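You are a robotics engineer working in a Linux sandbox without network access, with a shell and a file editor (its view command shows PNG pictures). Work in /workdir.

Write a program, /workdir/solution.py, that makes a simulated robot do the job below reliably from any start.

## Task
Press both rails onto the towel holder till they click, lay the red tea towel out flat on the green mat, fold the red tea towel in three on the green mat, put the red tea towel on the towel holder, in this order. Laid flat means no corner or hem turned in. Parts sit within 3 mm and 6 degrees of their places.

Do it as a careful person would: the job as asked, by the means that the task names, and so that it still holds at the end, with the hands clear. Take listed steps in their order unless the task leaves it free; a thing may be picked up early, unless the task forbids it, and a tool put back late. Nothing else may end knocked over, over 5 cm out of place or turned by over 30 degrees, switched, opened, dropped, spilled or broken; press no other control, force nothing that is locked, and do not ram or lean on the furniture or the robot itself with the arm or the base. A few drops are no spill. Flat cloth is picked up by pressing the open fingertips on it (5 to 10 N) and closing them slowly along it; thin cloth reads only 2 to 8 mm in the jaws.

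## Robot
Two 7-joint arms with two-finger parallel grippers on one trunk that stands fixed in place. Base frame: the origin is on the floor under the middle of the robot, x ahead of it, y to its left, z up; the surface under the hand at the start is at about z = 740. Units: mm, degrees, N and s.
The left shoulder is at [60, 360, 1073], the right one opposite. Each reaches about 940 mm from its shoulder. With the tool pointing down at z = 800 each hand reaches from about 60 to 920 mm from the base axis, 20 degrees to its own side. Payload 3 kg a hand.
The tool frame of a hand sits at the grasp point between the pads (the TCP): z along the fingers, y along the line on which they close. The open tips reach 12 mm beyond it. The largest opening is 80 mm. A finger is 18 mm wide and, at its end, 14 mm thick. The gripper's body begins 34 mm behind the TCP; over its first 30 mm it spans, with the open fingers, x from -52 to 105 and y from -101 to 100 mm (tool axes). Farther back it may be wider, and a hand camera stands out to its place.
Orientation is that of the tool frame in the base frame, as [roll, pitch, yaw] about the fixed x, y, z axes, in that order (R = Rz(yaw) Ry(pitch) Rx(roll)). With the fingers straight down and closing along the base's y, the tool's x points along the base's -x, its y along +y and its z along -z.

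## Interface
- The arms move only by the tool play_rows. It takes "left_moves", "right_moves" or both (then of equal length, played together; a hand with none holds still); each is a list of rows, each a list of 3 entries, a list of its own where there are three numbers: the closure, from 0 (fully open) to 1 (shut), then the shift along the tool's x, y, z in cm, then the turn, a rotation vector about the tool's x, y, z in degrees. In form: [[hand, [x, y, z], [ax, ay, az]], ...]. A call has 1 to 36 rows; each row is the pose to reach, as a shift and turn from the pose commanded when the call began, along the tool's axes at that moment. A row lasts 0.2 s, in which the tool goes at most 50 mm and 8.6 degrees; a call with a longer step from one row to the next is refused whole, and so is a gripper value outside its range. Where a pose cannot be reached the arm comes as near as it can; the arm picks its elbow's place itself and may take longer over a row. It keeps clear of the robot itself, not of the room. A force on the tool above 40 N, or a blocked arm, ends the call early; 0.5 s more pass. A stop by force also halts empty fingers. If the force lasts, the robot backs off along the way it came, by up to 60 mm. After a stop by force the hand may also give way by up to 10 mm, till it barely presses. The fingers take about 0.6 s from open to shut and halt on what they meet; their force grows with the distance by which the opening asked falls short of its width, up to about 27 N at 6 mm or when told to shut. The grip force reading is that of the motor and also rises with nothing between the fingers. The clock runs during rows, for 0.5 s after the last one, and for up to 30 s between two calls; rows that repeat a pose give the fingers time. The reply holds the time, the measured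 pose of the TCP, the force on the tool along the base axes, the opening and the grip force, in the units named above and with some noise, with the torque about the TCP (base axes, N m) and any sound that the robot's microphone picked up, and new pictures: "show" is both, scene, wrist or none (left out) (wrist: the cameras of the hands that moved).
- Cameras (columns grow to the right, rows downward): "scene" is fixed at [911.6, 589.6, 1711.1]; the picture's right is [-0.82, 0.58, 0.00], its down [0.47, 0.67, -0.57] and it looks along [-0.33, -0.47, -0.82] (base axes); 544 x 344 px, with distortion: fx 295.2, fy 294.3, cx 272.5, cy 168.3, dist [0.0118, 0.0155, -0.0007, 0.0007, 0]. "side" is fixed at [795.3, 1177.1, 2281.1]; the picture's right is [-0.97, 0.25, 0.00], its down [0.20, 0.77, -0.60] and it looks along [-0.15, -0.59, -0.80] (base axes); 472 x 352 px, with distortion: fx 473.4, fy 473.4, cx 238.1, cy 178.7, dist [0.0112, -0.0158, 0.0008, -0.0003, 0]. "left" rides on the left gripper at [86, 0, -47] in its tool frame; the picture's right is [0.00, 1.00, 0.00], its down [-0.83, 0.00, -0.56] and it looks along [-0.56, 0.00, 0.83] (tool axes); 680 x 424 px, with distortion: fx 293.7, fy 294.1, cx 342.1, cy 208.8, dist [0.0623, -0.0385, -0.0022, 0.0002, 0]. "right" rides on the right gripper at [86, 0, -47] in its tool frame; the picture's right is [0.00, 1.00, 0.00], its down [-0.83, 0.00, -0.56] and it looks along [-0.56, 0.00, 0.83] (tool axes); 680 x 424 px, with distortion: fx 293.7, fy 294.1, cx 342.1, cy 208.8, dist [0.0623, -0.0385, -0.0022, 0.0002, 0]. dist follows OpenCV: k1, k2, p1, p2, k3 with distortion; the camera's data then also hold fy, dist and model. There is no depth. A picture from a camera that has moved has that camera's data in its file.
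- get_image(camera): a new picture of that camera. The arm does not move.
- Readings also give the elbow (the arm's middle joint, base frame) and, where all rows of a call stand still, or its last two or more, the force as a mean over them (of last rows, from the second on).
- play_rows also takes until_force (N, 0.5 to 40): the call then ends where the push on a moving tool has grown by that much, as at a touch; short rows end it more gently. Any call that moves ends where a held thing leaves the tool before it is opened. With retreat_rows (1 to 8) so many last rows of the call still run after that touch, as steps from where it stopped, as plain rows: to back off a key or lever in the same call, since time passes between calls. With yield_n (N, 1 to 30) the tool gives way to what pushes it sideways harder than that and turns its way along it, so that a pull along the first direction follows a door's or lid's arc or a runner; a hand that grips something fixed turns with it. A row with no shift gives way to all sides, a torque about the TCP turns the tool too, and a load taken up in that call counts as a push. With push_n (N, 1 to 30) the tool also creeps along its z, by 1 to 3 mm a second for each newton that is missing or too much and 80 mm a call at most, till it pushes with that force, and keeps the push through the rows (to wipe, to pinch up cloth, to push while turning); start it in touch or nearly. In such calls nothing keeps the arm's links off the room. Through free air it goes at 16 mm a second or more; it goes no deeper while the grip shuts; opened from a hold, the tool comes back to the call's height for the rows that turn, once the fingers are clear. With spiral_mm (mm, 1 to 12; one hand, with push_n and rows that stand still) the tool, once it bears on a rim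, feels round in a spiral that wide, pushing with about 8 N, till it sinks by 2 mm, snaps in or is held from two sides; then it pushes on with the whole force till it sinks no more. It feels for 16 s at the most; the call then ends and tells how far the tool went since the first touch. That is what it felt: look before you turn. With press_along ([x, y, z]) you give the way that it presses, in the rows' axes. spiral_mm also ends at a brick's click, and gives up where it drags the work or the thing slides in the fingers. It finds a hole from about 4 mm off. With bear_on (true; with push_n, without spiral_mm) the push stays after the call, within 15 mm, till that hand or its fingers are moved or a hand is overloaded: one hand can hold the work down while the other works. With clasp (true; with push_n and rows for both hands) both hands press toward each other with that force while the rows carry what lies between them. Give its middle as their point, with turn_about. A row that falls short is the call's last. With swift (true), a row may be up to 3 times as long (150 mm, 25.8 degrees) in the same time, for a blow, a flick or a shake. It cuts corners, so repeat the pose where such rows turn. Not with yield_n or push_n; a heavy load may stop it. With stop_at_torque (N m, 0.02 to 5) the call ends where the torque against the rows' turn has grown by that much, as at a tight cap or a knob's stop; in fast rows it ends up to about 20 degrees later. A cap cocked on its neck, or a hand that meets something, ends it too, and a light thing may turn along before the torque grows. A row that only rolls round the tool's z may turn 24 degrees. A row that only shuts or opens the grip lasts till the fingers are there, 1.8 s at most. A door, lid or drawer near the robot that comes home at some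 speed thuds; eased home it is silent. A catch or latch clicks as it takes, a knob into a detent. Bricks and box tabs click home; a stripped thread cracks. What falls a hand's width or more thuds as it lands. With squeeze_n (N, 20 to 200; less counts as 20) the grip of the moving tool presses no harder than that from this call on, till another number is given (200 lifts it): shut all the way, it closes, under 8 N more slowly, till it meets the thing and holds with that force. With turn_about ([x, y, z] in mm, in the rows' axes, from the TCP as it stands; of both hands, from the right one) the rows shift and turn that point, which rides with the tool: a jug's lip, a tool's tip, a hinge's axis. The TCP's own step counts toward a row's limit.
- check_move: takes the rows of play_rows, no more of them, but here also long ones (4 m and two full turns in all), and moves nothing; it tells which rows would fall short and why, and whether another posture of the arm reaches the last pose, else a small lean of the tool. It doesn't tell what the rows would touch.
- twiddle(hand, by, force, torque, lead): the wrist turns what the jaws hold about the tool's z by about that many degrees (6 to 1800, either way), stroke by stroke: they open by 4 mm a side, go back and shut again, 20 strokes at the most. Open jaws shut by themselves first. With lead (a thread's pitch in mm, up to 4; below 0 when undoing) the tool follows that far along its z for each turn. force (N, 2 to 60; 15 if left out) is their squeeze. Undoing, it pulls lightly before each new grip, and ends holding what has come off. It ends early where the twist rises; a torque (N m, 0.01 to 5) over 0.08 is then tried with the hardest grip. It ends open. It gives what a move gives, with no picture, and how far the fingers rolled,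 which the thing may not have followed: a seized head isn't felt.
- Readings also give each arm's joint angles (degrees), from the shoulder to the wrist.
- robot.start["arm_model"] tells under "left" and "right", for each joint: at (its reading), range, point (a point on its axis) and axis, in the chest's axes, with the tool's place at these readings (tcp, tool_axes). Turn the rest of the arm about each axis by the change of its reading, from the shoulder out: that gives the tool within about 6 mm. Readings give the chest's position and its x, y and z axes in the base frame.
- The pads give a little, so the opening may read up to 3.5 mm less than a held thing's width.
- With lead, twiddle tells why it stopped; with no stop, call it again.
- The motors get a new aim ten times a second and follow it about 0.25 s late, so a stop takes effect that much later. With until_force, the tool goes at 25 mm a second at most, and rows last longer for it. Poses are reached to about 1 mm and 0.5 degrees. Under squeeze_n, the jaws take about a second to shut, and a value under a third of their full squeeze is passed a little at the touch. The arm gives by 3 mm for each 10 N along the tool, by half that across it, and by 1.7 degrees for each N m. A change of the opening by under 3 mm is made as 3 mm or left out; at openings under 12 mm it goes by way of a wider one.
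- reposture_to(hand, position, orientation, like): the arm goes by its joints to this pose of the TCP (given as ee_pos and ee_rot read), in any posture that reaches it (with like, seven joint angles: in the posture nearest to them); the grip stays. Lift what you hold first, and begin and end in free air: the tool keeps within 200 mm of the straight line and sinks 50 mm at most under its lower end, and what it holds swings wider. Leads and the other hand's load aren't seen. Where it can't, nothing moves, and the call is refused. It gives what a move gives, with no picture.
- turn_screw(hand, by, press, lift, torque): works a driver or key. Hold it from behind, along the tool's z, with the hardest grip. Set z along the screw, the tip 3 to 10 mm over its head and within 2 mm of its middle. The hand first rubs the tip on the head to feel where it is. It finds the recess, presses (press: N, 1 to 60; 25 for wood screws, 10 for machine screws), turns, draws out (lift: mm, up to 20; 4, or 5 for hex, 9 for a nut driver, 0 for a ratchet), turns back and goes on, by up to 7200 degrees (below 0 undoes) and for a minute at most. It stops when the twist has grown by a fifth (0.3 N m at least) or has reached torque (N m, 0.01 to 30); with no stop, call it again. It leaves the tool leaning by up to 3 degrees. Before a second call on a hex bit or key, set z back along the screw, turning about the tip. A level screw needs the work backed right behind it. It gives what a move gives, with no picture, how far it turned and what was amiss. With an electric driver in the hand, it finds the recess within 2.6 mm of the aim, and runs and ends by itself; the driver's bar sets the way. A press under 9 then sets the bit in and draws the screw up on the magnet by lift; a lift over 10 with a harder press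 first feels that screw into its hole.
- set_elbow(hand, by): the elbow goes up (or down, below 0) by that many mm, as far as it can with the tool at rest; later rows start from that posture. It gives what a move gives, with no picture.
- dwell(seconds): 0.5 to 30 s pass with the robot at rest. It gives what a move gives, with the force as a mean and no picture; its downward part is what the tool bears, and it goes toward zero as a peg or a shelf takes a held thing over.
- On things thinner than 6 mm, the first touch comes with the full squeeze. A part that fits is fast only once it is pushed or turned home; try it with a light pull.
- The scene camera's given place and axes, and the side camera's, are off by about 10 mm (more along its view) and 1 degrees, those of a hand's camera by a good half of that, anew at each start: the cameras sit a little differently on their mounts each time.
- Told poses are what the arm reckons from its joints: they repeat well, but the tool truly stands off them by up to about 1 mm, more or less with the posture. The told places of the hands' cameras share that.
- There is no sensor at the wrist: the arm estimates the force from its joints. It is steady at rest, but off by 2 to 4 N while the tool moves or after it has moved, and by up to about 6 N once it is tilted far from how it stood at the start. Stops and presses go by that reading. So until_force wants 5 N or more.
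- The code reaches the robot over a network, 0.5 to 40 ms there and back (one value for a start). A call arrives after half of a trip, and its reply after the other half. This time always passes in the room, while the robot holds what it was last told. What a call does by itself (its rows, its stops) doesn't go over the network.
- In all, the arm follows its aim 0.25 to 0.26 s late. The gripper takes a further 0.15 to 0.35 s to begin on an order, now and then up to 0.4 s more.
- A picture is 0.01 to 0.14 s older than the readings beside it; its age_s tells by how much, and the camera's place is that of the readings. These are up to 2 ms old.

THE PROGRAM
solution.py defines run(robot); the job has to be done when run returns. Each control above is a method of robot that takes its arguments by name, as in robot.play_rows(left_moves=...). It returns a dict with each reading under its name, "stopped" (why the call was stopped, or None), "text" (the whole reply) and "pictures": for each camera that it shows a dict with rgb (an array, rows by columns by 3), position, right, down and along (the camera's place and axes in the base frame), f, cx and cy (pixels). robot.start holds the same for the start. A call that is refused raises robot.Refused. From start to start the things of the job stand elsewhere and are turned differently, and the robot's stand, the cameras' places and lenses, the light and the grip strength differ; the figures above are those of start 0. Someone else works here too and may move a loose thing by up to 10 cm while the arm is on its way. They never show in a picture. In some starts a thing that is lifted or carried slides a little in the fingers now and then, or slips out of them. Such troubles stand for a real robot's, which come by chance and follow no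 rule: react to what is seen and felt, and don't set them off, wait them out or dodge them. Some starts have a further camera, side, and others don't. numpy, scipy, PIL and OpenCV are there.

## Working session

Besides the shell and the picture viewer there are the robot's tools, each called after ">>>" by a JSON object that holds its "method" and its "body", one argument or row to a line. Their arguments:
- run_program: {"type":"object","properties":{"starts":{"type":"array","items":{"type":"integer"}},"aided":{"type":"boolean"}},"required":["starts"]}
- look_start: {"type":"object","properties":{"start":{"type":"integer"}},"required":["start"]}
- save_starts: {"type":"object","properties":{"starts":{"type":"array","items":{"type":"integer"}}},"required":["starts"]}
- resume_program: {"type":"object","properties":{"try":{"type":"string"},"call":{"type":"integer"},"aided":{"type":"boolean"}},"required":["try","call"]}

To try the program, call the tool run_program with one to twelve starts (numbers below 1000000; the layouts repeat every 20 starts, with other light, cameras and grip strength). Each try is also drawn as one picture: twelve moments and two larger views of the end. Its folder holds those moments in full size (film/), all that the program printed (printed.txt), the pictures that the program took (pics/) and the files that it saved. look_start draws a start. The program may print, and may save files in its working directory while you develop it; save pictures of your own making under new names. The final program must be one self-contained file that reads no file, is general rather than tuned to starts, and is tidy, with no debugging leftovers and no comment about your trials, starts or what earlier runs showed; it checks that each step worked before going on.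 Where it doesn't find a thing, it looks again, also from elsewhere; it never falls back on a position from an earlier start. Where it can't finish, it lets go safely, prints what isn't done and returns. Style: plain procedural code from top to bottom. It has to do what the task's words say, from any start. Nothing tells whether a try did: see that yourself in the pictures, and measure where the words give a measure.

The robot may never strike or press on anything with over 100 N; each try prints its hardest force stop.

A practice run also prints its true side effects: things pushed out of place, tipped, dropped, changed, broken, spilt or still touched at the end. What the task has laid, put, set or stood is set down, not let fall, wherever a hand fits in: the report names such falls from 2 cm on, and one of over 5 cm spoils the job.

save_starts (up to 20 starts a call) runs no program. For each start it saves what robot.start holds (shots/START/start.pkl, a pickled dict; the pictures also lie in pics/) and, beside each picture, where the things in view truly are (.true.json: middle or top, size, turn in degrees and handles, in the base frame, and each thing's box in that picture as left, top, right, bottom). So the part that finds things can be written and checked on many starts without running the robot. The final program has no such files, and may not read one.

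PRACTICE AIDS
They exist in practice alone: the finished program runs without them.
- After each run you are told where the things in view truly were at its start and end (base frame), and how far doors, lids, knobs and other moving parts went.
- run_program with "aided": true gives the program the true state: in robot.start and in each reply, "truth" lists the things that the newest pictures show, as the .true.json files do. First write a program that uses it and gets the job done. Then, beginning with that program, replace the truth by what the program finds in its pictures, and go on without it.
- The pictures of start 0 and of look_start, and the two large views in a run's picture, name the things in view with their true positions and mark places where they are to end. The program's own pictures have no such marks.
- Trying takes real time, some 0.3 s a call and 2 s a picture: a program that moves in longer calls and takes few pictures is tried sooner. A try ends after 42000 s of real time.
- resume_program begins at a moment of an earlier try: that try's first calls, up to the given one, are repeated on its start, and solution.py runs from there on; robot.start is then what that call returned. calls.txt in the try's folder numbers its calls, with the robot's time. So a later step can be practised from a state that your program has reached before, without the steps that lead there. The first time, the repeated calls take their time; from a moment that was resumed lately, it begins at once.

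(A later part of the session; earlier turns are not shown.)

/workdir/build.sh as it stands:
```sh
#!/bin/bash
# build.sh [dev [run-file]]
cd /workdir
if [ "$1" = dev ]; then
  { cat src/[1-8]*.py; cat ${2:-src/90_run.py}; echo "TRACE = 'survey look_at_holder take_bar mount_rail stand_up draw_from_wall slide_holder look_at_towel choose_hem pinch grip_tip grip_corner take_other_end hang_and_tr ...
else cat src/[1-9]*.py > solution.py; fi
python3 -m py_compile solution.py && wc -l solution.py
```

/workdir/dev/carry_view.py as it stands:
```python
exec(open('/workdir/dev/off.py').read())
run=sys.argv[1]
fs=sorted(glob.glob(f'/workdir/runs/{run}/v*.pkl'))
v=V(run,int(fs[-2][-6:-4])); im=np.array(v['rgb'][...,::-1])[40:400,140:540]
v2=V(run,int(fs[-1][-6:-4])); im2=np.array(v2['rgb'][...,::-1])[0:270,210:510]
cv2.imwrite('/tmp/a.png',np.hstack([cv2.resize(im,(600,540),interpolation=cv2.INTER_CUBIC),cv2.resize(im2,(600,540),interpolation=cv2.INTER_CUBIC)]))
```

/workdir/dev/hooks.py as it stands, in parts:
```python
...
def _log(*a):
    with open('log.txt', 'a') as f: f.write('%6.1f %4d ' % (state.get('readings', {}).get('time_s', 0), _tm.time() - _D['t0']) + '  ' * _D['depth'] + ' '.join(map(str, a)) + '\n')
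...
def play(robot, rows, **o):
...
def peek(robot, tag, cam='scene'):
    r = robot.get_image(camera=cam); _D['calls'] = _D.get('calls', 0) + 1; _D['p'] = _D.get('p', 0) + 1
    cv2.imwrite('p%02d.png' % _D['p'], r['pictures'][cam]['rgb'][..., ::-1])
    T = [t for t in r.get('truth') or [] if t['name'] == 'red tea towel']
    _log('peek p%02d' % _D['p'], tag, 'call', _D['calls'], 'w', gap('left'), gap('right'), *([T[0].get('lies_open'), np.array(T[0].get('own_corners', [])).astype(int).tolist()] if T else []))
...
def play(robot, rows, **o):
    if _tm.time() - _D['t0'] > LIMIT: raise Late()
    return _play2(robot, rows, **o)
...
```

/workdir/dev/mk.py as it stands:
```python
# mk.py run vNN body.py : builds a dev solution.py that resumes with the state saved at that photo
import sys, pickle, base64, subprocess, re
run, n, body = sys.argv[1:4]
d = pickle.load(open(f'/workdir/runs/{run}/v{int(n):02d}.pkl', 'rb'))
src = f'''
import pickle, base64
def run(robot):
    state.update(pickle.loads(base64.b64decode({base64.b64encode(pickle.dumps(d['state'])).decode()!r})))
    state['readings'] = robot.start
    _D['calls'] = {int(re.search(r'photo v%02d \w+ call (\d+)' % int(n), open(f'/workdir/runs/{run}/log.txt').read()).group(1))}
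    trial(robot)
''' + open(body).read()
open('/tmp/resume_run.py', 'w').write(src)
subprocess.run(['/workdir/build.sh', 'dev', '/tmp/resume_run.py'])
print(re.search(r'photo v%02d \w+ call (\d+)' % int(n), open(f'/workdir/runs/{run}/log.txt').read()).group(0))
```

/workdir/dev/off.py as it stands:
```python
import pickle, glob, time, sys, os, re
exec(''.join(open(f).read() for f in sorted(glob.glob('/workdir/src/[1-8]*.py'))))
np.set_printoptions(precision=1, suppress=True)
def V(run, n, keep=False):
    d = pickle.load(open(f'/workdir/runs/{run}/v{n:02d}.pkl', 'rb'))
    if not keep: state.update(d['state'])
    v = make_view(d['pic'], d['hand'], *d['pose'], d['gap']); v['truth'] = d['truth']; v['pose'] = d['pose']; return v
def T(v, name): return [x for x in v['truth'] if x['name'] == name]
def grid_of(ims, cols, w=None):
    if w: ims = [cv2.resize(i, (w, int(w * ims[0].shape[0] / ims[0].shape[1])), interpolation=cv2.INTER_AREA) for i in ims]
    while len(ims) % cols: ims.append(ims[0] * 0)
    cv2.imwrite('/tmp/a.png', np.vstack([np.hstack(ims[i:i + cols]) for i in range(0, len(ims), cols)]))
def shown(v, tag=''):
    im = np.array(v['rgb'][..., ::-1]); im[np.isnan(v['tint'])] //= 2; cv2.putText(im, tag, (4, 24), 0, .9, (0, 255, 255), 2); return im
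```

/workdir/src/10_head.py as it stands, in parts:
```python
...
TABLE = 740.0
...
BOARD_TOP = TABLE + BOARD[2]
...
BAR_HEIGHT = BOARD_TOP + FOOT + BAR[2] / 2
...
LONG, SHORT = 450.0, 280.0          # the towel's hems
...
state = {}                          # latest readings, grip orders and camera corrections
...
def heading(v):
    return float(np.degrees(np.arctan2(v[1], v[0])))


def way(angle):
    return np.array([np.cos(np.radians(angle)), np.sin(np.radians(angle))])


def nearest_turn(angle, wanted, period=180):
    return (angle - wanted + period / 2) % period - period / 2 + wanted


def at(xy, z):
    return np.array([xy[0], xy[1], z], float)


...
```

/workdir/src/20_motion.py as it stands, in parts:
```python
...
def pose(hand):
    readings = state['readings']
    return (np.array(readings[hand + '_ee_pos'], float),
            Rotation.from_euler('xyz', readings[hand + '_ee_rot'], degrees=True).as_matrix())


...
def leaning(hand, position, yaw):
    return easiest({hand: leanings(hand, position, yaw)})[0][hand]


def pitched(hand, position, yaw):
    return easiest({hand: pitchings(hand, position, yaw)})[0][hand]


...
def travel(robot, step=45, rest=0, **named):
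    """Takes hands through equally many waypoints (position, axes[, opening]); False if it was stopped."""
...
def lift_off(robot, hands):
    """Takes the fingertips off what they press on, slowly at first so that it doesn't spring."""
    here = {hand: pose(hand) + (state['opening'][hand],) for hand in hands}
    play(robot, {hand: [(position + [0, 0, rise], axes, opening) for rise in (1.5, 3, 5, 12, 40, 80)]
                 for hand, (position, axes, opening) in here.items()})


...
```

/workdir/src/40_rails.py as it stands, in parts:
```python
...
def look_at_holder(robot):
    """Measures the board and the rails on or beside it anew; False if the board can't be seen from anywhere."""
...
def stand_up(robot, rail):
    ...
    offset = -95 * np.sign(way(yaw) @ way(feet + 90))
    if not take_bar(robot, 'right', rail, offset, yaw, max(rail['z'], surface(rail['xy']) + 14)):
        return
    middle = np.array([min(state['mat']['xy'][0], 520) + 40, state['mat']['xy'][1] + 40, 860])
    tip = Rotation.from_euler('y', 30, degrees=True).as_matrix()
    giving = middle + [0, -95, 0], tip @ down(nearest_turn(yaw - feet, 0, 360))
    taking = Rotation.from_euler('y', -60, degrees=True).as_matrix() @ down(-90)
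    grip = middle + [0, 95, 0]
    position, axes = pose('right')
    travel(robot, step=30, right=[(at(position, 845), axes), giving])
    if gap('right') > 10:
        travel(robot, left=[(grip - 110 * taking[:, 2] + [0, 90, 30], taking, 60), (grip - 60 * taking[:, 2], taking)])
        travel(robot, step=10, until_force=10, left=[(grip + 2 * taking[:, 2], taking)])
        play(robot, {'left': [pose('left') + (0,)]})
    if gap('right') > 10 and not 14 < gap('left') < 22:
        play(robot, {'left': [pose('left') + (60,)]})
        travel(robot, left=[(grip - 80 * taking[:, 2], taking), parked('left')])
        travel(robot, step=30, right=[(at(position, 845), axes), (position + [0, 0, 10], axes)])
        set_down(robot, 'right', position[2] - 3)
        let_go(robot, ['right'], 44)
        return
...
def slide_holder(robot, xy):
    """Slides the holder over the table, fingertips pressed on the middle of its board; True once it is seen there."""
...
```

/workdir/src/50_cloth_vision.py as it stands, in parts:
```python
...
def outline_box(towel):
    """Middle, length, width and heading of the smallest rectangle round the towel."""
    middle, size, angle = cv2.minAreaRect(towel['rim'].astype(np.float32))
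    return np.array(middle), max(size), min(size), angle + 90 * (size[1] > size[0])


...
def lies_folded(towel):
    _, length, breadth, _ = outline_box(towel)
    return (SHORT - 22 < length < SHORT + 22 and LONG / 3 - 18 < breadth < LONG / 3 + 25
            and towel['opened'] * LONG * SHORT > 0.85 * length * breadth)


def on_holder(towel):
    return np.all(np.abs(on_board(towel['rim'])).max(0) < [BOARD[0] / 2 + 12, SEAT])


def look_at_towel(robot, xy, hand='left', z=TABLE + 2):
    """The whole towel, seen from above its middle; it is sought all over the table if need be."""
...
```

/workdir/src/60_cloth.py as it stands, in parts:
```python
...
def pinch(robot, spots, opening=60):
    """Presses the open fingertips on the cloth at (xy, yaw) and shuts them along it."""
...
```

View /tmp/a.png

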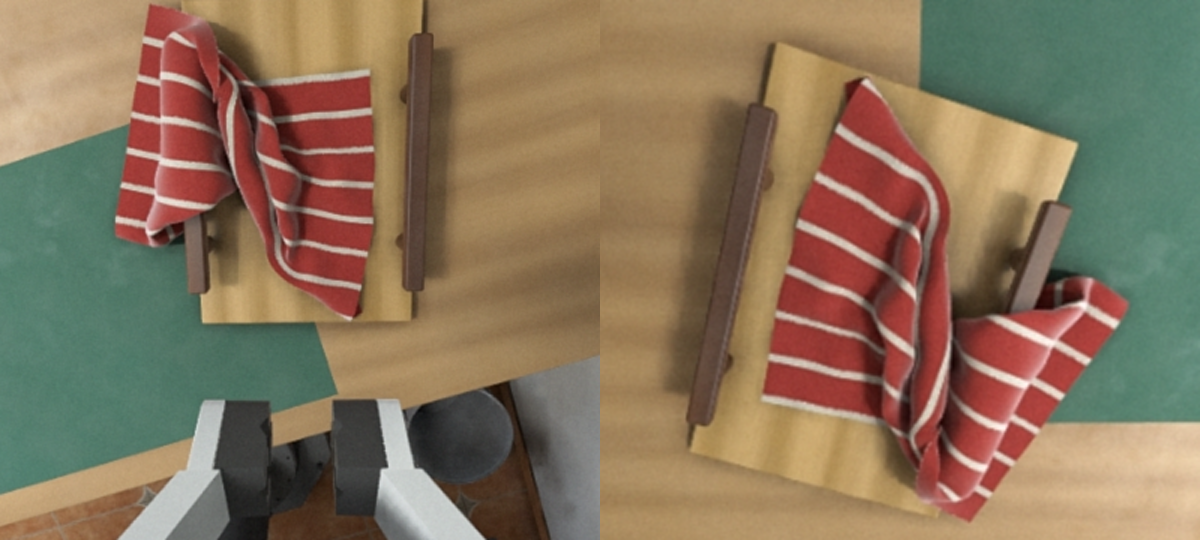

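```bash
cd /workdir && cat > /tmp/body.py <<'E'
def trial(robot):
    towel = look_at_towel(robot, np.array([594., -19]), 'right')
    middle, length, _, angle = outline_box(towel)
    lead = nearest_turn(angle, LEAD)  if abs(nearest_turn(angle - LEAD, 0)) < 90 else angle
    grip = middle + (length / 2 - IN) * way(lead)
    yaw = nearest_turn(lead, 80)
    oy = nearest_turn(state['board']['yaw'], 163 if lead > 0 else -17)
    onward = way(oy); last_yaw = nearest_turn(oy + yaw - lead, yaw, 360)
    if last_yaw > 120: last_yaw -= 180; onward = -onward
    _log(grip, yaw, onward, last_yaw)
    pinch(robot, {'right': (grip, yaw)}, opening=OPEN)
    hang = SHORT - IN
    end = state['board']['xy'] + (SHORT / 2 - IN) * onward
    top, begin = BAR_HEIGHT + hang + 35, end - (hang + 40) * onward
    route = [(at((grip + middle) / 2, TABLE + 130), yaw), (at(middle, top), yaw),
             (at((middle + begin) / 2, top), (yaw + last_yaw) / 2), (at(begin, top), last_yaw)]
    travel(robot, step=30, rest=4, right=[leaning('right', place, turn) for place, turn in route])
    peek(robot, 'hanging')
    route = [at(begin + 8 * onward, BOARD_TOP + hang + 12), at(end - 45 * onward, BOARD_TOP + 50),
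             at(end - 12 * onward, BOARD_TOP + 34), at(end, BOARD_TOP + 21)]
    travel(robot, step=25, right=[pitched('right', place, last_yaw) for place in route])
    peek(robot, 'before release')
    play(robot, {'right': [pose('right') + (width,) for width in (0, 0, 0, 0, 20, 40, 60, 80, 80)]}, push_n=6)
    lift_off(robot, ['right'])
    look_at_holder(robot)
    towel = look_at_towel(robot, state['board']['xy'], 'right', BOARD_TOP + 6)
    _log('box', outline_box(towel), lies_folded(towel), on_holder(towel))
    peek(robot, 'end')
LEAD, IN, OPEN = 90, 38, 72
E
python3 dev/mk.py 018_start14 05 /tmp/body.py
```

```text
1426 solution.py
photo v05 left call 140
```

>>> {"method": "resume_program", "body": {
  "try": "018_start14",
  "call": 140,
  "aided": true
}}

```text
start 14: the program ran to its end; ended at 346 s after 17 calls; force stops 0; side effects: none; picture: runs/026_start14/film.png
truly, at the start (base frame, mm): towel holder middle [693.0, -396.0, 754.0], turned -107.0 degrees; side rail middle [682.0, -431.0, 778.0], turned -107.0 degrees; side rail middle [703.0, -362.0, 778.0], turned -107.0 degrees; red tea towel middle [539.0, 270.0, 762.0], its own corners [[579.0, 259.0, 742.0], [608.0, 164.0, 769.0], [431.0, 311.0, 743.0], [599.0, 388.0, 751.0]], 24% lying open; green mat top [620.0, -105.0, 740.0], turned -90.0 degrees; towel holder top [693.0, -396.0, 754.0], turned -107.0 degrees
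truly, at the end (base frame, mm): towel holder middle [693.0, -398.0, 754.0], turned -107.0 degrees; side rail middle [664.0, -493.0, 778.0], turned -107.0 degrees; side rail middle [722.0, -302.0, 778.0], turned -107.0 degrees; red tea towel middle [694.0, -402.0, 764.0], its own corners [[572.0, -417.0, 755.0], [768.0, -433.0, 755.0], [848.0, -393.0, 755.0], [588.0, -315.0, 761.0]], 30% lying open; green mat top [620.0, -105.0, 740.0], turned -90.0 degrees; towel holder top [693.0, -398.0, 754.0], turned -107.0 degrees
```

```bash
cd /workdir && grep "peek\|box\|!" runs/026_start14/log.txt | cut -c1-200; python3 dev/carry_view.py 026_start14
```

```text
 323.8   73   ! call 145 {'push_n': 8} r [598.0, 84.7, 756.1] F[0.0, -1.1, 8.3] w10.5 miss 1  []
 331.1  158 peek p01 hanging call 148 w 13.8 6.5 0.1 [[500, -392, 833], [550, -346, 996], [566, -354, 1046], [477, -279, 872]]
 335.5  208 peek p02 before release call 150 w 13.8 6.5 0.26 [[572, -417, 755], [764, -432, 754], [838, -420, 759], [590, -316, 760]]
 338.3  234 ! call 151 {'push_n': 6} r [792.2, -425.4, 770.5] F[-0.1, -1.0, 3.7] w79.8 miss 7  []
 346.2  265 box (array([ 696.375     , -412.04696655]), 282.7520751953125, 142.4228515625, 169.28102111816406) False True
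 346.2  266 peek p03 end call 157 w 13.8 14.2 0.3 [[572, -417, 755], [768, -433, 755], [848, -393, 755], [588, -315, 761]]
```

View /tmp/a.png

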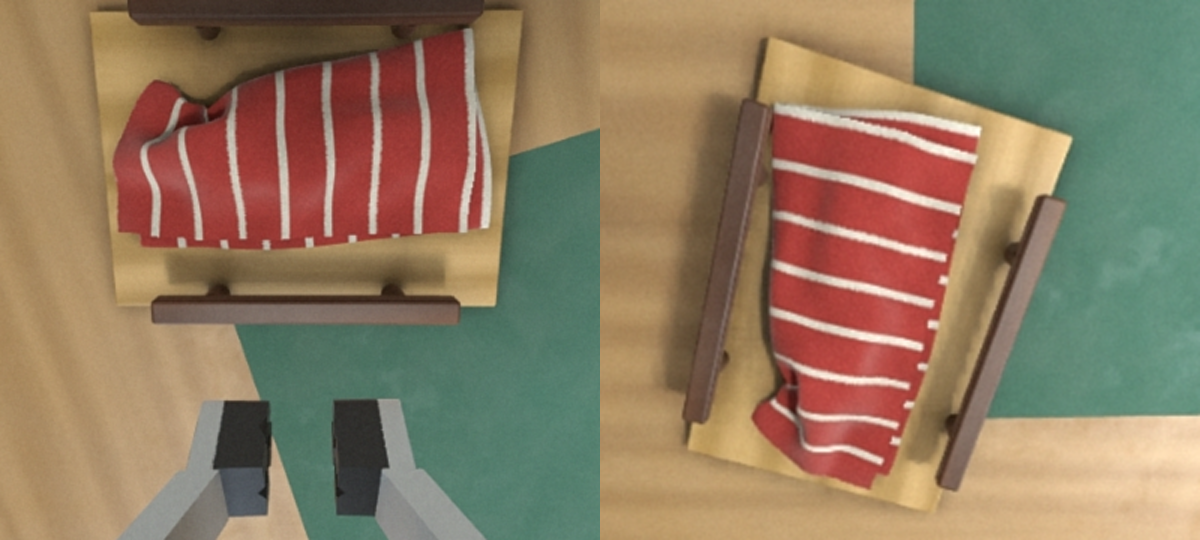

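```bash
cd /workdir && cp /tmp/body.py dev/body_carry_across.py && cat > /tmp/body.py <<'E'
def trial(robot):
    home = state['board']['xy'].copy()
    _log(slide_holder(robot, home + [-60, -110]), state['board'])
    _log(slide_holder(robot, home), state['board'])
E
python3 dev/mk.py 018_start14 05 /tmp/body.py
```

```text
1401 solution.py
photo v05 left call 140
```

>>> {"method": "resume_program", "body": {
  "try": "018_start14",
  "call": 140,
  "aided": true
}}

```text
start 14: the program ran to its end; ended at 464 s after 102 calls; force stops 10, the hardest at 49 N; side effects: none; picture: runs/027_start14/film.png
truly, at the start (base frame, mm): towel holder middle [693.0, -396.0, 754.0], turned -107.0 degrees; side rail middle [682.0, -431.0, 778.0], turned -107.0 degrees; side rail middle [703.0, -362.0, 778.0], turned -107.0 degrees; red tea towel middle [539.0, 270.0, 762.0], its own corners [[579.0, 259.0, 742.0], [608.0, 164.0, 769.0], [431.0, 311.0, 743.0], [599.0, 388.0, 751.0]], 24% lying open; green mat top [620.0, -105.0, 740.0], turned -90.0 degrees; towel holder top [693.0, -396.0, 754.0], turned -107.0 degrees
truly, at the end (base frame, mm): towel holder middle [654.0, -475.0, 754.0], turned -103.0 degrees; side rail middle [632.0, -573.0, 778.0], turned -103.0 degrees; side rail middle [677.0, -378.0, 778.0], turned -103.0 degrees; red tea towel middle [595.0, -22.0, 743.0], its own corners [[665.0, -161.0, 741.0], [669.0, 109.0, 741.0], [543.0, 125.0, 744.0], [518.0, -151.0, 746.0]], 35% lying open; green mat top [620.0, -105.0, 740.0], turned -90.0 degrees; towel holder top [654.0, -475.0, 754.0], turned -103.0 degrees
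```

```bash
cd /workdir && cat runs/027_start14/log.txt | cut -c1-200
```

```text
 310.3    0 > slide_holder ([634.0, -507.7])
 316.4   17   ! call 143 {'until_force': 6} r [694.3, -397.8, 768.4] F[1.6, -0.9, 0.0] w69.8 miss 9 stopped in row 5 (right hand): the force on the tool changed by as much as was asked; the  []
 317.7   22   ! call 144 {'push_n': 12} r [695.7, -398.7, 768.7] F[0.7, -1.1, 1.4] w69.8 miss 125 stopped in row 4 (right hand): the force on the tool passed its limit at 40 N (the reading []
 318.3   24   ! call 145 {} r [695.7, -399.1, 768.2] F[1.5, -0.8, 0.6] w69.8 miss 81 stopped in row 1 (right hand): the force on the tool passed its limit at 40 N (the reading []
 318.3   24   > look_at_holder ()
 320.8   32     photo v01 right call 147 0.35 [[665, -161, 741], [669, 109, 741], [543, 125, 744], [518, -151, 746]]
 322.9   39     photo v02 right call 149 0.35 [[665, -161, 741], [669, 109, 741], [543, 125, 744], [518, -151, 746]]
 322.9   39   < look_at_holder True w 13.8 14.0
 327.4   51   ! call 152 {'until_force': 6} r [694.2, -397.7, 768.4] F[1.1, 0.5, 0.5] w70.0 miss 9 stopped in row 6 (right hand): the force on the tool passed its limit at 40 N (the reading []
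 329.7   61   ! call 153 {'push_n': 16} r [683.5, -419.6, 768.2] F[1.2, -1.3, 1.3] w70.0 miss 101 stopped in row 9 (right hand): the force on the tool passed its limit at 40 N (the reading []
 331.4   66   > look_at_holder ()
 333.3   72     photo v03 right call 156 0.35 [[665, -161, 741], [669, 109, 741], [543, 125, 744], [518, -151, 746]]
 335.2   77     photo v04 right call 158 0.35 [[665, -161, 741], [669, 109, 741], [543, 125, 744], [518, -151, 746]]
 335.2   77   < look_at_holder True w 13.8 13.8
 339.8   89   ! call 161 {'until_force': 6} r [693.2, -400.8, 768.0] F[1.9, -1.0, 1.2] w70.2 miss 9 stopped in row 5 (right hand): the force on the tool changed by as much as was asked; the  []
 344.1  109   ! call 162 {'push_n': 22} r [637.2, -505.6, 768.1] F[-0.6, 8.2, 32.9] w70.0 miss 4  []
 345.9  116   > look_at_holder ()
 347.7  123     photo v05 right call 165 0.35 [[665, -161, 741], [669, 109, 741], [543, 125, 744], [518, -151, 746]]
 349.3  129     photo v06 right call 167 0.35 [[665, -161, 741], [669, 109, 741], [543, 125, 744], [518, -151, 746]]
 349.3  129   < look_at_holder True w 13.8 14.0
 354.1  143   ! call 170 {'until_force': 6} r [659.4, -466.3, 768.0] F[0.9, -1.6, 0.1] w70.2 miss 9 stopped in row 5 (right hand): the force on the tool changed by as much as was asked; the  []
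 354.9  145   ! call 171 {'push_n': 28} r [659.5, -466.3, 768.0] F[0.9, -0.9, 0.7] w70.2 miss 49 stopped in row 2 (right hand): the force on the tool passed its limit at 40 N (the reading []
 356.6  150   > look_at_holder ()
 358.3  155     photo v07 right call 174 0.35 [[665, -161, 741], [669, 109, 741], [543, 125, 744], [518, -151, 746]]
 360.0  160     photo v08 right call 176 0.35 [[665, -161, 741], [669, 109, 741], [543, 125, 744], [518, -151, 746]]
 363.2  168     photo v09 right call 178 0.35 [[665, -161, 741], [669, 109, 741], [543, 125, 744], [518, -151, 746]]
 363.2  168   < look_at_holder True w 13.8 14.2
 369.0  184   ! call 181 {'until_force': 6} r [659.0, -466.6, 768.3] F[1.6, -0.9, 1.2] w70.0 miss 9 stopped in row 5 (right hand): the force on the tool changed by as much as was asked; the  []
 371.7  195   ! call 182 {'push_n': 28} r [638.6, -505.3, 768.2] F[4.1, 8.0, 23.6] w69.5 miss 6  []
 373.4  202   ! call 183 {} r [633.2, -509.9, 834.7] F[2.1, -1.0, -0.9] w69.8 miss 15  []
 373.4  202   > look_at_holder ()
 375.2  207     photo v10 right call 185 0.35 [[665, -161, 741], [669, 109, 741], [543, 125, 744], [518, -151, 746]]
 376.4  211     photo v11 right call 187 0.35 [[665, -161, 741], [669, 109, 741], [543, 125, 744], [518, -151, 746]]
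 376.4  211   < look_at_holder True w 13.8 14.2
 376.4  211 < slide_holder False w 13.8 14.2
 376.4  211 False {'xy': array([ 650.37503609, -486.79171735]), 'z': np.float64(747.0), 'yaw': np.float64(165.77495024225814), 'size': array([310., 220.,  14.]), 'edge': 0, 'swell': np.float64(0.6), '
 376.4  211 > slide_holder ([694.0, -397.7])
 381.2  225   ! call 190 {'until_force': 6} r [650.6, -486.5, 767.9] F[1.5, -0.7, 0.9] w70.2 miss 9 stopped in row 5 (right hand): the force on the tool changed by as much as was asked; the  []
 383.5  234   ! call 191 {'push_n': 12} r [666.2, -463.2, 768.0] F[1.6, -1.6, 1.2] w70.2 miss 72 stopped in row 9 (right hand): the force on the tool passed its limit at 40 N (the reading []
 385.2  239   > look_at_holder ()
 387.3  246     photo v12 right call 194 0.35 [[665, -161, 741], [669, 109, 741], [543, 125, 744], [518, -151, 746]]
 389.4  253     photo v13 right call 196 0.35 [[665, -161, 741], [669, 109, 741], [543, 125, 744], [518, -151, 746]]
 392.7  261     photo v14 right call 198 0.35 [[665, -161, 741], [669, 109, 741], [543, 125, 744], [518, -151, 746]]
 392.7  261   < look_at_holder True w 13.8 14.0
 398.5  276   ! call 201 {'until_force': 6} r [652.5, -480.8, 768.3] F[0.9, -2.1, 1.3] w69.8 miss 9 stopped in row 6 (right hand): the force on the tool changed by as much as was asked; the  []
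 400.5  284   ! call 202 {'push_n': 16} r [659.5, -474.2, 768.2] F[1.7, -1.3, 1.3] w69.8 miss 85 stopped in row 8 (right hand): the force on the tool passed its limit at 40 N (the reading []
 402.9  289   > look_at_holder ()
 405.2  295     photo v15 right call 205 0.35 [[665, -161, 741], [669, 109, 741], [543, 125, 744], [518, -151, 746]]
 407.3  301     photo v16 right call 207 0.35 [[665, -161, 741], [669, 109, 741], [543, 125, 744], [518, -151, 746]]
 410.6  311     photo v17 right call 209 0.35 [[665, -161, 741], [669, 109, 741], [543, 125, 744], [518, -151, 746]]
 410.6  311   < look_at_holder True w 13.8 14.2
 417.1  325   ! call 212 {'until_force': 6} r [653.2, -481.0, 768.3] F[1.6, -2.0, 1.4] w70.2 miss 9 stopped in row 5 (right hand): the force on the tool changed by as much as was asked; the  []
 419.0  332   ! call 213 {'push_n': 22} r [660.7, -473.9, 768.4] F[1.3, -1.1, 0.5] w70.2 miss 83 stopped in row 8 (right hand): the force on the tool passed its limit at 40 N (the reading []
 421.5  337   > look_at_holder ()
 423.6  343     photo v18 right call 216 0.35 [[665, -161, 741], [669, 109, 741], [543, 125, 744], [518, -151, 746]]
 425.7  349     photo v19 right call 218 0.35 [[665, -161, 741], [669, 109, 741], [543, 125, 744], [518, -151, 746]]
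 429.0  357     photo v20 right call 220 0.35 [[665, -161, 741], [669, 109, 741], [543, 125, 744], [518, -151, 746]]
 429.0  357   < look_at_holder True w 13.8 14.5
 435.5  372   ! call 223 {'until_force': 6} r [655.1, -474.9, 768.1] F[1.7, -0.2, 0.3] w70.2 miss 9 stopped in row 5 (right hand): the force on the tool changed by as much as was asked; the  []
 437.5  380   ! call 224 {'push_n': 28} r [666.0, -470.1, 768.1] F[1.4, -0.5, 4.0] w70.2 miss 78 stopped in row 8 (right hand): the force on the tool passed its limit at 49 N (the reading []
 439.2  384   > look_at_holder ()
 441.4  391     photo v21 right call 227 0.35 [[665, -161, 741], [669, 109, 741], [543, 125, 744], [518, -151, 746]]
 443.4  397     photo v22 right call 229 0.35 [[665, -161, 741], [669, 109, 741], [543, 125, 744], [518, -151, 746]]
 446.7  406     photo v23 right call 231 0.35 [[665, -161, 741], [669, 109, 741], [543, 125, 744], [518, -151, 746]]
 446.7  406   < look_at_holder True w 13.8 14.5
 452.6  420   ! call 234 {'until_force': 6} r [655.0, -474.4, 768.1] F[2.0, -1.5, 0.1] w69.8 miss 9 stopped in row 6 (right hand): the force on the tool changed by as much as was asked; the  []
 454.3  428   ! call 235 {'push_n': 28} r [658.4, -474.7, 768.2] F[1.4, 0.1, 3.3] w69.8 miss 85 stopped in row 7 (right hand): the force on the tool passed its limit at 41 N (the reading []
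 456.0  433   > look_at_holder ()
 458.2  440     photo v24 right call 238 0.35 [[665, -161, 741], [669, 109, 741], [543, 125, 744], [518, -151, 746]]
 460.3  449     photo v25 right call 240 0.35 [[665, -161, 741], [669, 109, 741], [543, 125, 744], [518, -151, 746]]
 463.6  461     photo v26 right call 242 0.35 [[665, -161, 741], [669, 109, 741], [543, 125, 744], [518, -151, 746]]
 463.6  461   < look_at_holder True w 13.8 14.0
 463.6  461 < slide_holder False w 13.8 14.0
 463.6  461 False {'xy': array([ 654.85874632, -474.42331006]), 'z': np.float64(747.0), 'yaw': np.float64(167.0000824014308), 'size': array([310., 220.,  14.]), 'edge': 0, 'swell': np.float64(0.6), 's
```

```bash
cd /workdir && sed -n '/^def slide_holder/,/^def look_for/p' dev/src_020/40_rails.py; grep -n "pop" runs/0*/log.txt | cut -c1-260; echo; grep -c "> slide_holder" runs/020*/log.txt; grep -h -A7 "> slide_holder" runs/020_start2[0-4]/log.txt | cut -c1-220 | head -60
```

```text
def slide_holder(robot, xy, yaw):
    """Slides the holder over the table by one of its mounted rails; True once it is seen there."""
    for _ in range(4):
        board = state['board']
        turn = nearest_turn(yaw - board['yaw'], 0)
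        if np.linalg.norm(xy - board['xy']) < 12 and abs(turn) < 6:
            return True
        rail = max(state['rails'], key=lambda rail: rail['xy'][1])
        grip_yaw = nearest_turn(rail['yaw'], easy_yaw('right', rail['xy']) - turn / 2)
        if take_bar(robot, 'right', rail, 0, grip_yaw, BAR_HEIGHT):
            start = pose('right')[0]
            arm = start[:2] - board['xy']
            route = [(at(board['xy'] + s * (xy - board['xy']) + np.linalg.norm(arm) * way(heading(arm) + s * turn),
                         start[2]), down(grip_yaw + s * turn)) for s in (0.25, 0.5, 0.75, 1)]
            travel(robot, step=14, right=route)
            let_go(robot, ['right'], 44)
            board.update(xy=np.array(xy), yaw=board['yaw'] + turn)
        if not look_at_holder(robot):
            return False
    return False


def clear_mat(robot):
    """Slides the holder away from the mat till the hands and the towel have room."""
    board, middle = state['board'], state['mat']['xy'][1]
    extent = np.abs([way(board['yaw'])[1], way(board['yaw'] + 90)[1]])
    rails, plate = extent @ [BAR[0] / 2, SEAT + BAR[1] / 2], extent @ BOARD[:2] / 2
    farthest = max(min(middle - 280 - rails, middle - 245 - plate), middle - TABLE_END + plate)
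    return slide_holder(robot, np.array([board['xy'][0], min(board['xy'][1], farthest)]), board['yaw'])


runs/012_start19/log.txt:104: 126.2  446     ! call 93 {'until_force': 6} r [641.1, -378.9, 805.2] F[0.1, 0.3, 2.0] w17.9 miss 36 stopped in row 3 (right hand): the force on the tool changed by as much as was asked; the  ['heard: pop']
runs/012_start2/log.txt:67:  68.8  233   ! call 57 {} r [689.0, -361.0, 807.8] F[-0.3, 0.5, -1.5] w18.2 miss 2  ['heard: pop']
runs/012_start2/log.txt:84:  87.9  301   ! call 72 {} r [727.2, -360.0, 808.6] F[0.6, 1.0, -0.9] w18.0 miss 3  ['heard: pop']
runs/012_start6/log.txt:121: 122.7  431   ! call 99 {} r [485.1, -391.9, 807.5] F[-0.3, -1.2, -2.3] w18.0 miss 2  ['heard: pop']
runs/012_start6/log.txt:149: 162.0  543   ! call 128 {} r [442.7, -398.2, 805.7] F[0.2, -0.6, -2.7] w18.0 miss 1  ['heard: pop']
runs/012_start7/log.txt:101: 117.5  386   ! call 88 {} r [520.6, -411.6, 805.5] F[0.4, -2.3, -5.9] w18.2 miss 1  ['heard: pop']
runs/012_start7/log.txt:121: 139.1  462   ! call 105 {} r [504.6, -431.8, 806.0] F[-2.5, -1.9, -1.7] w18.2 miss 2  ['heard: pop']
runs/013_start0/log.txt:108: 126.8  585   ! call 93 {} r [409.4, -353.5, 793.5] F[-0.3, 6.1, -1.5] w18.2 miss 1  ['heard: pop']
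runs/013_start4/log.txt:58:  75.1  337   ! call 51 {} r [533.0, -424.1, 792.6] F[0.2, 4.1, 0.8] w18.0 miss 2  ['heard: pop']
runs/013_start7/log.txt:58:  74.5  353   ! call 51 {} r [631.2, -293.1, 794.2] F[0.1, 7.1, 1.9] w18.0 miss 3  ['heard: pop']
runs/013_start8/log.txt:132: 145.7  659     ! call 110 {} r [605.6, -285.0, 793.3] F[-0.9, -1.0, -0.2] w18.2 miss 0  ['heard: pop']
runs/020_start21/log.txt:109: 172.5  943       ! call 99 {} r [706.2, -304.4, 792.6] F[-0.1, 0.2, 1.4] w18.1 miss 1  ['heard: pop']
runs/020_start22/log.txt:132: 188.2  695     ! call 125 {} r [643.4, -454.4, 793.7] F[-0.7, 3.4, -1.8] w18.6 miss 1  ['heard: pop']
runs/020_start23/log.txt:59:  72.5  273     ! call 51 {} r [461.7, -252.5, 793.6] F[-1.2, 4.4, 1.4] w17.9 miss 2  ['heard: pop']
runs/020_start24/log.txt:469: 757.0 5837     ! call 343 {} r [527.5, -343.4, 793.3] F[-0.9, -7.8, 2.1] w18.0 miss 1  ['heard: pop']
runs/020_start30/log.txt:379: 645.2 5285     ! call 253 {} r [621.1, -388.1, 792.9] F[-1.3, -4.7, 1.4] w17.9 miss 2  ['heard: pop']

runs/020_start20/log.txt:1
runs/020_start21/log.txt:2
runs/020_start22/log.txt:3
runs/020_start23/log.txt:2
runs/020_start24/log.txt:2
runs/020_start25/log.txt:2
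runs/020_start26/log.txt:0
runs/020_start27/log.txt:2
runs/020_start30/log.txt:2
runs/020_start33/log.txt:2
runs/020_start35/log.txt:0
runs/020_start38/log.txt:2
 122.6  515   > slide_holder ([474.9, -432.3] 40.7)
 122.6  515     > take_bar (right {xy:[409.7, -258.4] z:794.2 yaw:-139.1 feet:[0.6, -0.8] support:0.87} 0 40.9 793.0)
 125.8  523       photo v14 right call 96 0.21 [[473, 348, 741], [506, 261, 742], [362, 409, 741], [508, 468, 742]]
 129.6  534     < take_bar True w 14.0 18.2
 134.3  554     > look_at_holder ()
 137.4  563       photo v15 right call 104 0.21 [[473, 348, 741], [506, 261, 742], [362, 409, 741], [508, 468, 742]]
 137.4  563     < look_at_holder True w 14.0 14.0
 137.4  563   < slide_holder True w 14.0 14.0
--
  62.4  236   > slide_holder ([644.1, -384.0] 141.3)
  62.4  236     > take_bar (right {xy:[706.5, -124.2] z:794.6 yaw:141.2 feet:[-0.6, -0.8] support:1.03} 0 -38.8 793.0)
  65.6  246       photo v12 right call 45 0.25 [[532, 392, 741], [559, 303, 766], [416, 449, 741], [535, 562, 741]]
  70.5  263     < take_bar True w 13.7 18.1
  78.0  293     > look_at_holder ()
  81.1  303       photo v13 right call 53 0.25 [[532, 392, 741], [559, 303, 766], [416, 449, 741], [535, 562, 741]]
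  81.1  303     < look_at_holder True w 13.7 14.1
  81.1  303   < slide_holder True w 13.7 14.1
--
 166.7  924   > slide_holder ([644.1, -202.3] 141.3)
 166.7  924     > take_bar (right {xy:[706.5, -304.7] z:794.2 yaw:140.9 feet:[-0.6, -0.8] support:0.97} 0 -39.1 793.0)
 168.7  930       photo v23 right call 96 0.18 [[424, 419, 1], [379, 391, 1], [467, 363, 1], [347, 346, 40]]
 172.5  943       ! call 99 {} r [706.2, -304.4, 792.6] F[-0.1, 0.2, 1.4] w18.1 miss 1  ['heard: pop']
 172.5  943     < take_bar True w 14.1 18.1
 177.8  970     ! call 101 {} r [706.8, -125.7, 792.9] F[0.8, 2.4, -0.2] w44.1 miss 0  ['heard: snap']
 178.9  973     > look_at_holder ()
 182.1  983       photo v24 right call 104 0.18 [[424, 419, 1], [379, 391, 1], [467, 363, 1], [347, 346, 40]]
--
 178.8  664   > slide_holder ([543.3, -456.7] 91.2)
 178.8  664     > take_bar (right {xy:[643.0, -361.6] z:795.1 yaw:91.0 feet:[-1.0, -0.0] support:0.84} 0 91.0 793.0)
 182.0  673       photo v24 right call 121 0.23 [[555, 244, 741], [612, 171, 765], [433, 248, 741], [553, 396, 741]]
 185.9  684     < take_bar True w 14.0 17.9
 188.2  695     ! call 125 {} r [643.4, -454.4, 793.7] F[-0.7, 3.4, -1.8] w18.6 miss 1  ['heard: pop']
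 190.5  703     > look_at_holder ()
 193.7  711       photo v25 right call 129 0.23 [[555, 244, 741], [612, 171, 765], [433, 248, 741], [553, 396, 741]]
 193.7  711     < look_at_holder True w 14.0 14.5
--
 547.6 3790     > slide_holder ([543.3, -364.0] 91.2)
 547.6 3790       > take_bar (right {xy:[642.8, -454.9] z:796.6 yaw:90.9 feet:[-1.0, -0.0] support:0.79} 0 90.9 793.0)
 550.8 3801         photo v41 right call 268 0.34 [[626, -113, 741], [622, 150, 752], [480, 157, 742], [485, -120, 743]]
 554.9 3817       < take_bar True w 14.5 17.9
 559.3 3843       > look_at_holder ()
 562.6 3854         photo v42 right call 276 0.34 [[626, -113, 741], [622, 150, 752], [480, 157, 742], [485, -120, 743]]
 563.9 3859         photo v43 right call 278 0.34 [[626, -113, 741], [622, 150, 752], [480, 157, 742], [485, -120, 743]]
 563.9 3859       < look_at_holder True w 14.5 13.8
--
 621.6 4210   > slide_holder ([543.5, -464.5] 95.6)
 621.6 4210     > take_bar (right {xy:[642.4, -365.5] z:794.7 yaw:95.5 feet:[-1.0, -0.1] support:0.94} 0 95.5 793.0)
 626.9 4224       ! elbow right [642.2, -365.2, 885.1] [244.0, -539.0, 1275.0] [244.9, -517.0, 1291.3]
 626.9 4225       photo v50 right call 308 0.33 [[513, -329, 755], [500, -200, 763], [470, -253, 759], [551, -465, 755]]
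 631.0 4239     < take_bar True w 14.5 17.9
 635.4 4277     > look_at_holder ()
 640.3 4291       photo v51 right call 316 0.33 [[516, -386, 755], [516, -256, 763], [480, -306, 759], [540, -525, 755]]
 641.5 4295       photo v52 right call 318 0.33 [[516, -386, 755], [516, -256, 763], [480, -306, 759], [540, -525, 755]]
--
  63.0  239   > slide_holder ([450.8, -354.0] 174.1)
  63.0  239     > take_bar (right {xy:[461.7, -144.4] z:793.5 yaw:174.0 feet:[-0.1, -1.0] support:1.01} 0 -6.0 793.0)
  66.2  249       photo v12 right call 47 0.22 [[396, 440, 741], [440, 369, 763], [303, 479, 786], [434, 582, 741]]
  70.3  260     < take_bar True w 14.0 17.9
  72.5  273     ! call 51 {} r [461.7, -252.5, 793.6] F[-1.2, 4.4, 1.4] w17.9 miss 2  ['heard: pop']
  75.1  284     > look_at_holder ()
```

```bash
cd /workdir && python3 - <<'E'
s=open('dev/body_carry_across.py').read()
old=s[s.index("    route = [at(begin + 8"):s.index("    travel(robot, step=25, right=[pitched")]
new="""    side = way(heading(onward) - 90 * np.sign(lead))
    route = [at(begin + 8 * onward, BOARD_TOP + hang + 12)] + [at(end + a * onward + b * side, BOARD_TOP + h) for a, b, h in PATH]
"""
s=s.replace(old,new).replace("LEAD, IN, OPEN = 90, 38, 72","LEAD, IN, OPEN = 90, 28, 72\nPATH = [(-70, 10, 112), (-20, 25, 80), (-10, -22, 44), (0, 0, 21)]")
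open('/tmp/body.py','w').write(s)
E
python3 dev/mk.py 018_start14 05 /tmp/body.py
```

```text
1427 solution.py
photo v05 left call 140
```

>>> {"method": "resume_program", "body": {
  "try": "018_start14",
  "call": 140,
  "aided": true
}}

```text
start 14: the program ran to its end; ended at 360 s after 17 calls; force stops 0; side effects: none; picture: runs/028_start14/film.png
truly, at the start (base frame, mm): towel holder middle [693.0, -396.0, 754.0], turned -107.0 degrees; side rail middle [682.0, -431.0, 778.0], turned -107.0 degrees; side rail middle [703.0, -362.0, 778.0], turned -107.0 degrees; red tea towel middle [539.0, 270.0, 762.0], its own corners [[579.0, 259.0, 742.0], [608.0, 164.0, 769.0], [431.0, 311.0, 743.0], [599.0, 388.0, 751.0]], 24% lying open; green mat top [620.0, -105.0, 740.0], turned -90.0 degrees; towel holder top [693.0, -396.0, 754.0], turned -107.0 degrees
truly, at the end (base frame, mm): towel holder middle [693.0, -398.0, 754.0], turned -107.0 degrees; side rail middle [664.0, -493.0, 778.0], turned -107.0 degrees; side rail middle [722.0, -302.0, 778.0], turned -107.0 degrees; red tea towel middle [696.0, -408.0, 766.0], its own corners [[563.0, -417.0, 755.0], [792.0, -494.0, 755.0], [850.0, -416.0, 755.0], [616.0, -297.0, 756.0]], 29% lying open; green mat top [620.0, -105.0, 740.0], turned -90.0 degrees; towel holder top [693.0, -398.0, 754.0], turned -107.0 degrees
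```

```bash
cd /workdir && grep "peek\|box\|!" runs/028_start14/log.txt | cut -c1-200; python3 dev/carry_view.py 028_start14
```

```text
 322.2   80   ! call 145 {'push_n': 8} r [597.7, 94.6, 758.9] F[-0.3, -3.3, 10.1] w9.0 miss 2  []
 329.7  189 peek p01 hanging call 148 w 13.8 5.2 0.09 [[509, -404, 840], [536, -354, 1010], [564, -352, 1048], [448, -273, 877]]
 334.7  256 peek p02 before release call 150 w 13.8 5.2 0.26 [[563, -418, 755], [796, -486, 755], [844, -424, 755], [615, -297, 756]]
 351.9  463 ! call 151 {'push_n': 6} r [802.0, -428.9, 772.8] F[0.5, -1.7, 0.5] w80.0 miss 4  []
 359.6  499 box (array([ 696.13549805, -415.45251465]), 290.1842041015625, 136.69967651367188, 154.580078125) False True
 359.6  500 peek p03 end call 157 w 13.8 14.0 0.29 [[563, -417, 755], [792, -494, 755], [850, -416, 755], [616, -297, 756]]
```

View /tmp/a.png

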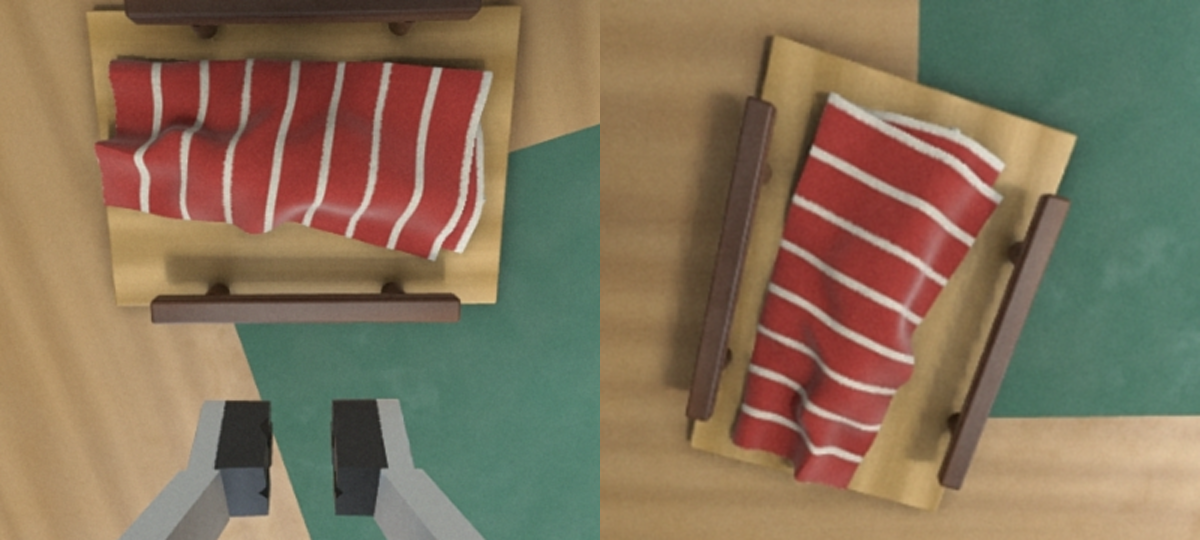

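```bash
cd /workdir && sed -n '145,153p' runs/028_start14/calls.txt | cut -c1-400; tail -6 runs/028_start14/joints.txt; grep -h "push_n': 5}" runs/020*/log.txt runs/016*/log.txt | cut -c1-170 | head -20; grep -h -B1 "push_n': 5}" runs/020_start24/log.txt | cut -c1-60 | head -20
```

```text
145 322.2 s play_rows
146 323.2 s play_rows
147 329.7 s play_rows
148 329.8 s get_image
149 334.7 s play_rows
150 334.8 s get_image
151 351.9 s play_rows
152 353.6 s play_rows
153 356.8 s play_rows
147 r [523, -346, 1080] yaw -16 tilt 0 q [-38, -19, 37, 133, 13, 63, 8] elbow [60, -296, 1393] w 5.2
149 r [802, -429, 776] yaw -16 tilt 0 q [-23, 62, 26, 72, -29, 53, 25] elbow [363, -450, 1157] w 5.2
151 r [802, -429, 773] yaw -16 tilt 0 q [-23, 62, 26, 71, -29, 53, 24] elbow [363, -450, 1155] w 80.0
152 r [801, -429, 852] yaw -16 tilt 0 q [-24, 54, 27, 74, -26, 58, 24] elbow [347, -449, 1201] w 80.0
153 r [711, -339, 1018] yaw 73 tilt 22 q [-26, 33, 43, 88, -42, 83, -47] elbow [286, -406, 1304] w 14.0
155 r [700, -398, 1143] yaw 0 tilt 15 q [-26, 31, 34, 67, -15, 102, 5] elbow [280, -415, 1308] w 14.0
 251.4 1579       ! call 149 {'push_n': 5} l [342.4, 118.1, 754.9] F[0.3, 1.7, 4.8] w61.6 r [341.0, -66.9, 755.9] F[-1.5, -0.6, 5.1] w61.6 miss 4  []
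 283.4 1920       ! call 160 {'push_n': 5} l [342.1, 113.5, 755.3] F[1.2, 1.1, 5.2] w62.6 r [342.8, -58.6, 755.1] F[-1.1, -0.2, 7.4] w61.6 miss 2  []
 313.8 2215       ! call 171 {'push_n': 5} l [346.8, 111.2, 755.2] F[1.4, -0.4, 4.0] w61.6 r [341.9, -57.1, 755.7] F[-0.6, -0.5, 7.0] w61.6 miss 2  []
 589.7 4889       ! call 290 {'push_n': 5} l [788.3, 163.4, 754.5] F[-1.9, 0.7, 5.4] w61.6 r [786.9, -108.1, 757.2] F[-2.7, -0.5, 5.9] w62.3 miss 3  []
 709.8 5829       ! call 345 {'push_n': 5} l [343.9, 127.3, 753.7] F[1.4, 1.3, 5.0] w62.3 r [346.6, -90.1, 754.8] F[0.0, 1.7, 4.4] w62.3 miss 4  []
 781.8 6279       ! call 371 {'push_n': 5} l [344.1, 156.9, 754.7] F[0.5, -2.8, 5.3] w61.9 r [345.4, -100.4, 754.9] F[2.4, 1.2, 5.4] w61.9 miss 2  []
 318.7 1740       ! call 179 {'push_n': 5} l [380.9, 87.0, 753.8] F[0.0, -1.1, 6.1] w61.4 r [379.5, -81.8, 754.4] F[-0.1, 1.4, 1.1] w62.3 miss 6  []
 371.9 2142       ! call 201 {'push_n': 5} l [787.4, 82.8, 755.3] F[-3.2, -1.1, 7.4] w62.1 r [785.0, -78.4, 755.4] F[-2.2, 1.9, 7.7] w62.3 miss 2  []
 473.8 3206       ! call 241 {'push_n': 5} l [444.6, 132.3, 754.0] F[-0.2, -6.7, 4.9] w62.8 r [444.0, -232.8, 754.1] F[-0.5, 4.4, 3.7] w62.1 miss 2  []
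 507.8 3486       ! call 252 {'push_n': 5} l [684.4, 143.1, 754.5] F[-1.6, -3.2, 4.9] w62.1 r [683.8, -240.3, 754.0] F[-2.4, 6.3, 6.3] w61.9 miss 2  []
 734.3 4980       ! call 363 {'push_n': 5} l [381.0, 116.8, 758.6] F[0.6, -2.6, 2.7] w62.3 r [380.1, -111.8, 752.3] F[1.8, 2.2, 4.7] w62.1 miss 6  []
 848.7 5805       ! call 406 {'push_n': 5} l [383.7, 106.8, 753.7] F[-1.7, -1.0, 7.6] w61.9 r [384.6, -103.9, 753.3] F[-0.8, -0.4, 7.4] w62.1 miss 4  []
 879.9 6032       ! call 417 {'push_n': 5} l [442.3, 135.0, 754.4] F[-0.6, -5.9, 4.1] w62.3 r [444.5, -212.6, 753.7] F[-0.5, 5.0, 3.5] w60.3 miss 3  []
 913.2 6253       ! call 428 {'push_n': 5} l [441.0, 143.7, 754.3] F[0.7, -3.2, 4.4] w61.9 r [444.3, -220.4, 753.4] F[-2.0, 3.6, 7.6] w62.1 miss 4  []
 947.3 6484       ! call 439 {'push_n': 5} l [383.9, 120.4, 754.6] F[2.3, -0.6, 5.2] w62.6 r [383.6, -112.1, 754.5] F[2.2, 1.2, 3.2] w62.1 miss 4  []
 220.5 1277       ! call 125 {'push_n': 5} l [342.3, 62.5, 753.8] F[-0.2, 2.4, 6.9] w61.4 r [346.0, -116.5, 755.8] F[1.3, -1.5, 1.2] w62.4 miss 5  []
 579.1 4579       ! call 271 {'push_n': 5} l [356.2, 89.8, 753.9] F[0.4, -2.9, 4.1] w61.5 r [356.1, -294.3, 754.2] F[-1.2, 2.7, 5.3] w62.4 miss 2  []
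 609.0 4809       ! call 282 {'push_n': 5} l [355.0, 91.0, 753.5] F[-1.9, 0.5, 5.2] w61.9 r [355.8, -293.3, 754.5] F[0.8, 0.2, 4.3] w61.3 miss 1  []
 649.9 5103       ! call 301 {'push_n': 5} l [355.9, 80.5, 753.7] F[0.0, -2.1, 4.9] w61.7 r [355.5, -285.7, 755.3] F[1.5, 2.9, 4.7] w62.9 miss 2  []
 685.6 5343       ! call 312 {'push_n': 5} l [339.1, 92.3, 753.9] F[2.0, 0.5, 6.2] w62.6 r [344.4, -138.6, 753.9] F[0.0, -3.0, 5.4] w61.6 miss 7  []
 213.5 1212     > smooth_out ({left:[-1.0, -0.0] right:[-1.0
 220.5 1277       ! call 125 {'push_n': 5} l [342.3, 62.5, 7
--
 572.2 4508     > smooth_out ({left:[0.0, 1.0] right:[0.0, -
 579.1 4579       ! call 271 {'push_n': 5} l [356.2, 89.8, 7
--
 602.1 4740     > smooth_out ({left:[0.0, 1.0] right:[0.0, -
 609.0 4809       ! call 282 {'push_n': 5} l [355.0, 91.0, 7
--
 647.4 5078     > smooth_out ({left:[0.0, 1.0] right:[0.0, -
 649.9 5103       ! call 301 {'push_n': 5} l [355.9, 80.5, 7
--
 683.1 5321     > smooth_out ({left:[-1.0, -0.0] right:[-1.0
 685.6 5343       ! call 312 {'push_n': 5} l [339.1, 92.3, 7
--
 712.9 5519     > smooth_out ({left:[0.0, 1.0] right:[0.0, -
 715.4 5544       ! call 325 {'push_n': 5} l [595.2, 91.9, 7
--
 743.8 5760     > smooth_out ({left:[0.0, 1.0] right:[0.0, -
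 746.9 5789       ! call 336 {'push_n': 5} l [354.6, 91.0, 7
```

```bash
cd /workdir && python3 - <<'E'
s=open('/tmp/body.py').read()
old=s[s.index("    play(robot, {'right': [pose('right') + (width,)"):s.index("    lift_off")]
new="""    position, axes = pose('right')
    low = at(position, BOARD_TOP + 0.5 + 12 * abs(axes[2, 2]) + 9 * abs(axes[2, 0]))
    play(robot, {'right': [(low, axes, width) for width in (0, 20, 50, 80)]})
    _log(pose('right')[0], state['readings']['right_contact_force'])
"""
s=s.replace(old,new).replace("(-20, 25, 80), (-10, -22, 44)","(-22, 20, 80), (-10, -16, 44)")
open('/tmp/body.py','w').write(s)
E
python3 dev/mk.py 018_start14 05 /tmp/body.py
```

```text
1430 solution.py
photo v05 left call 140
```

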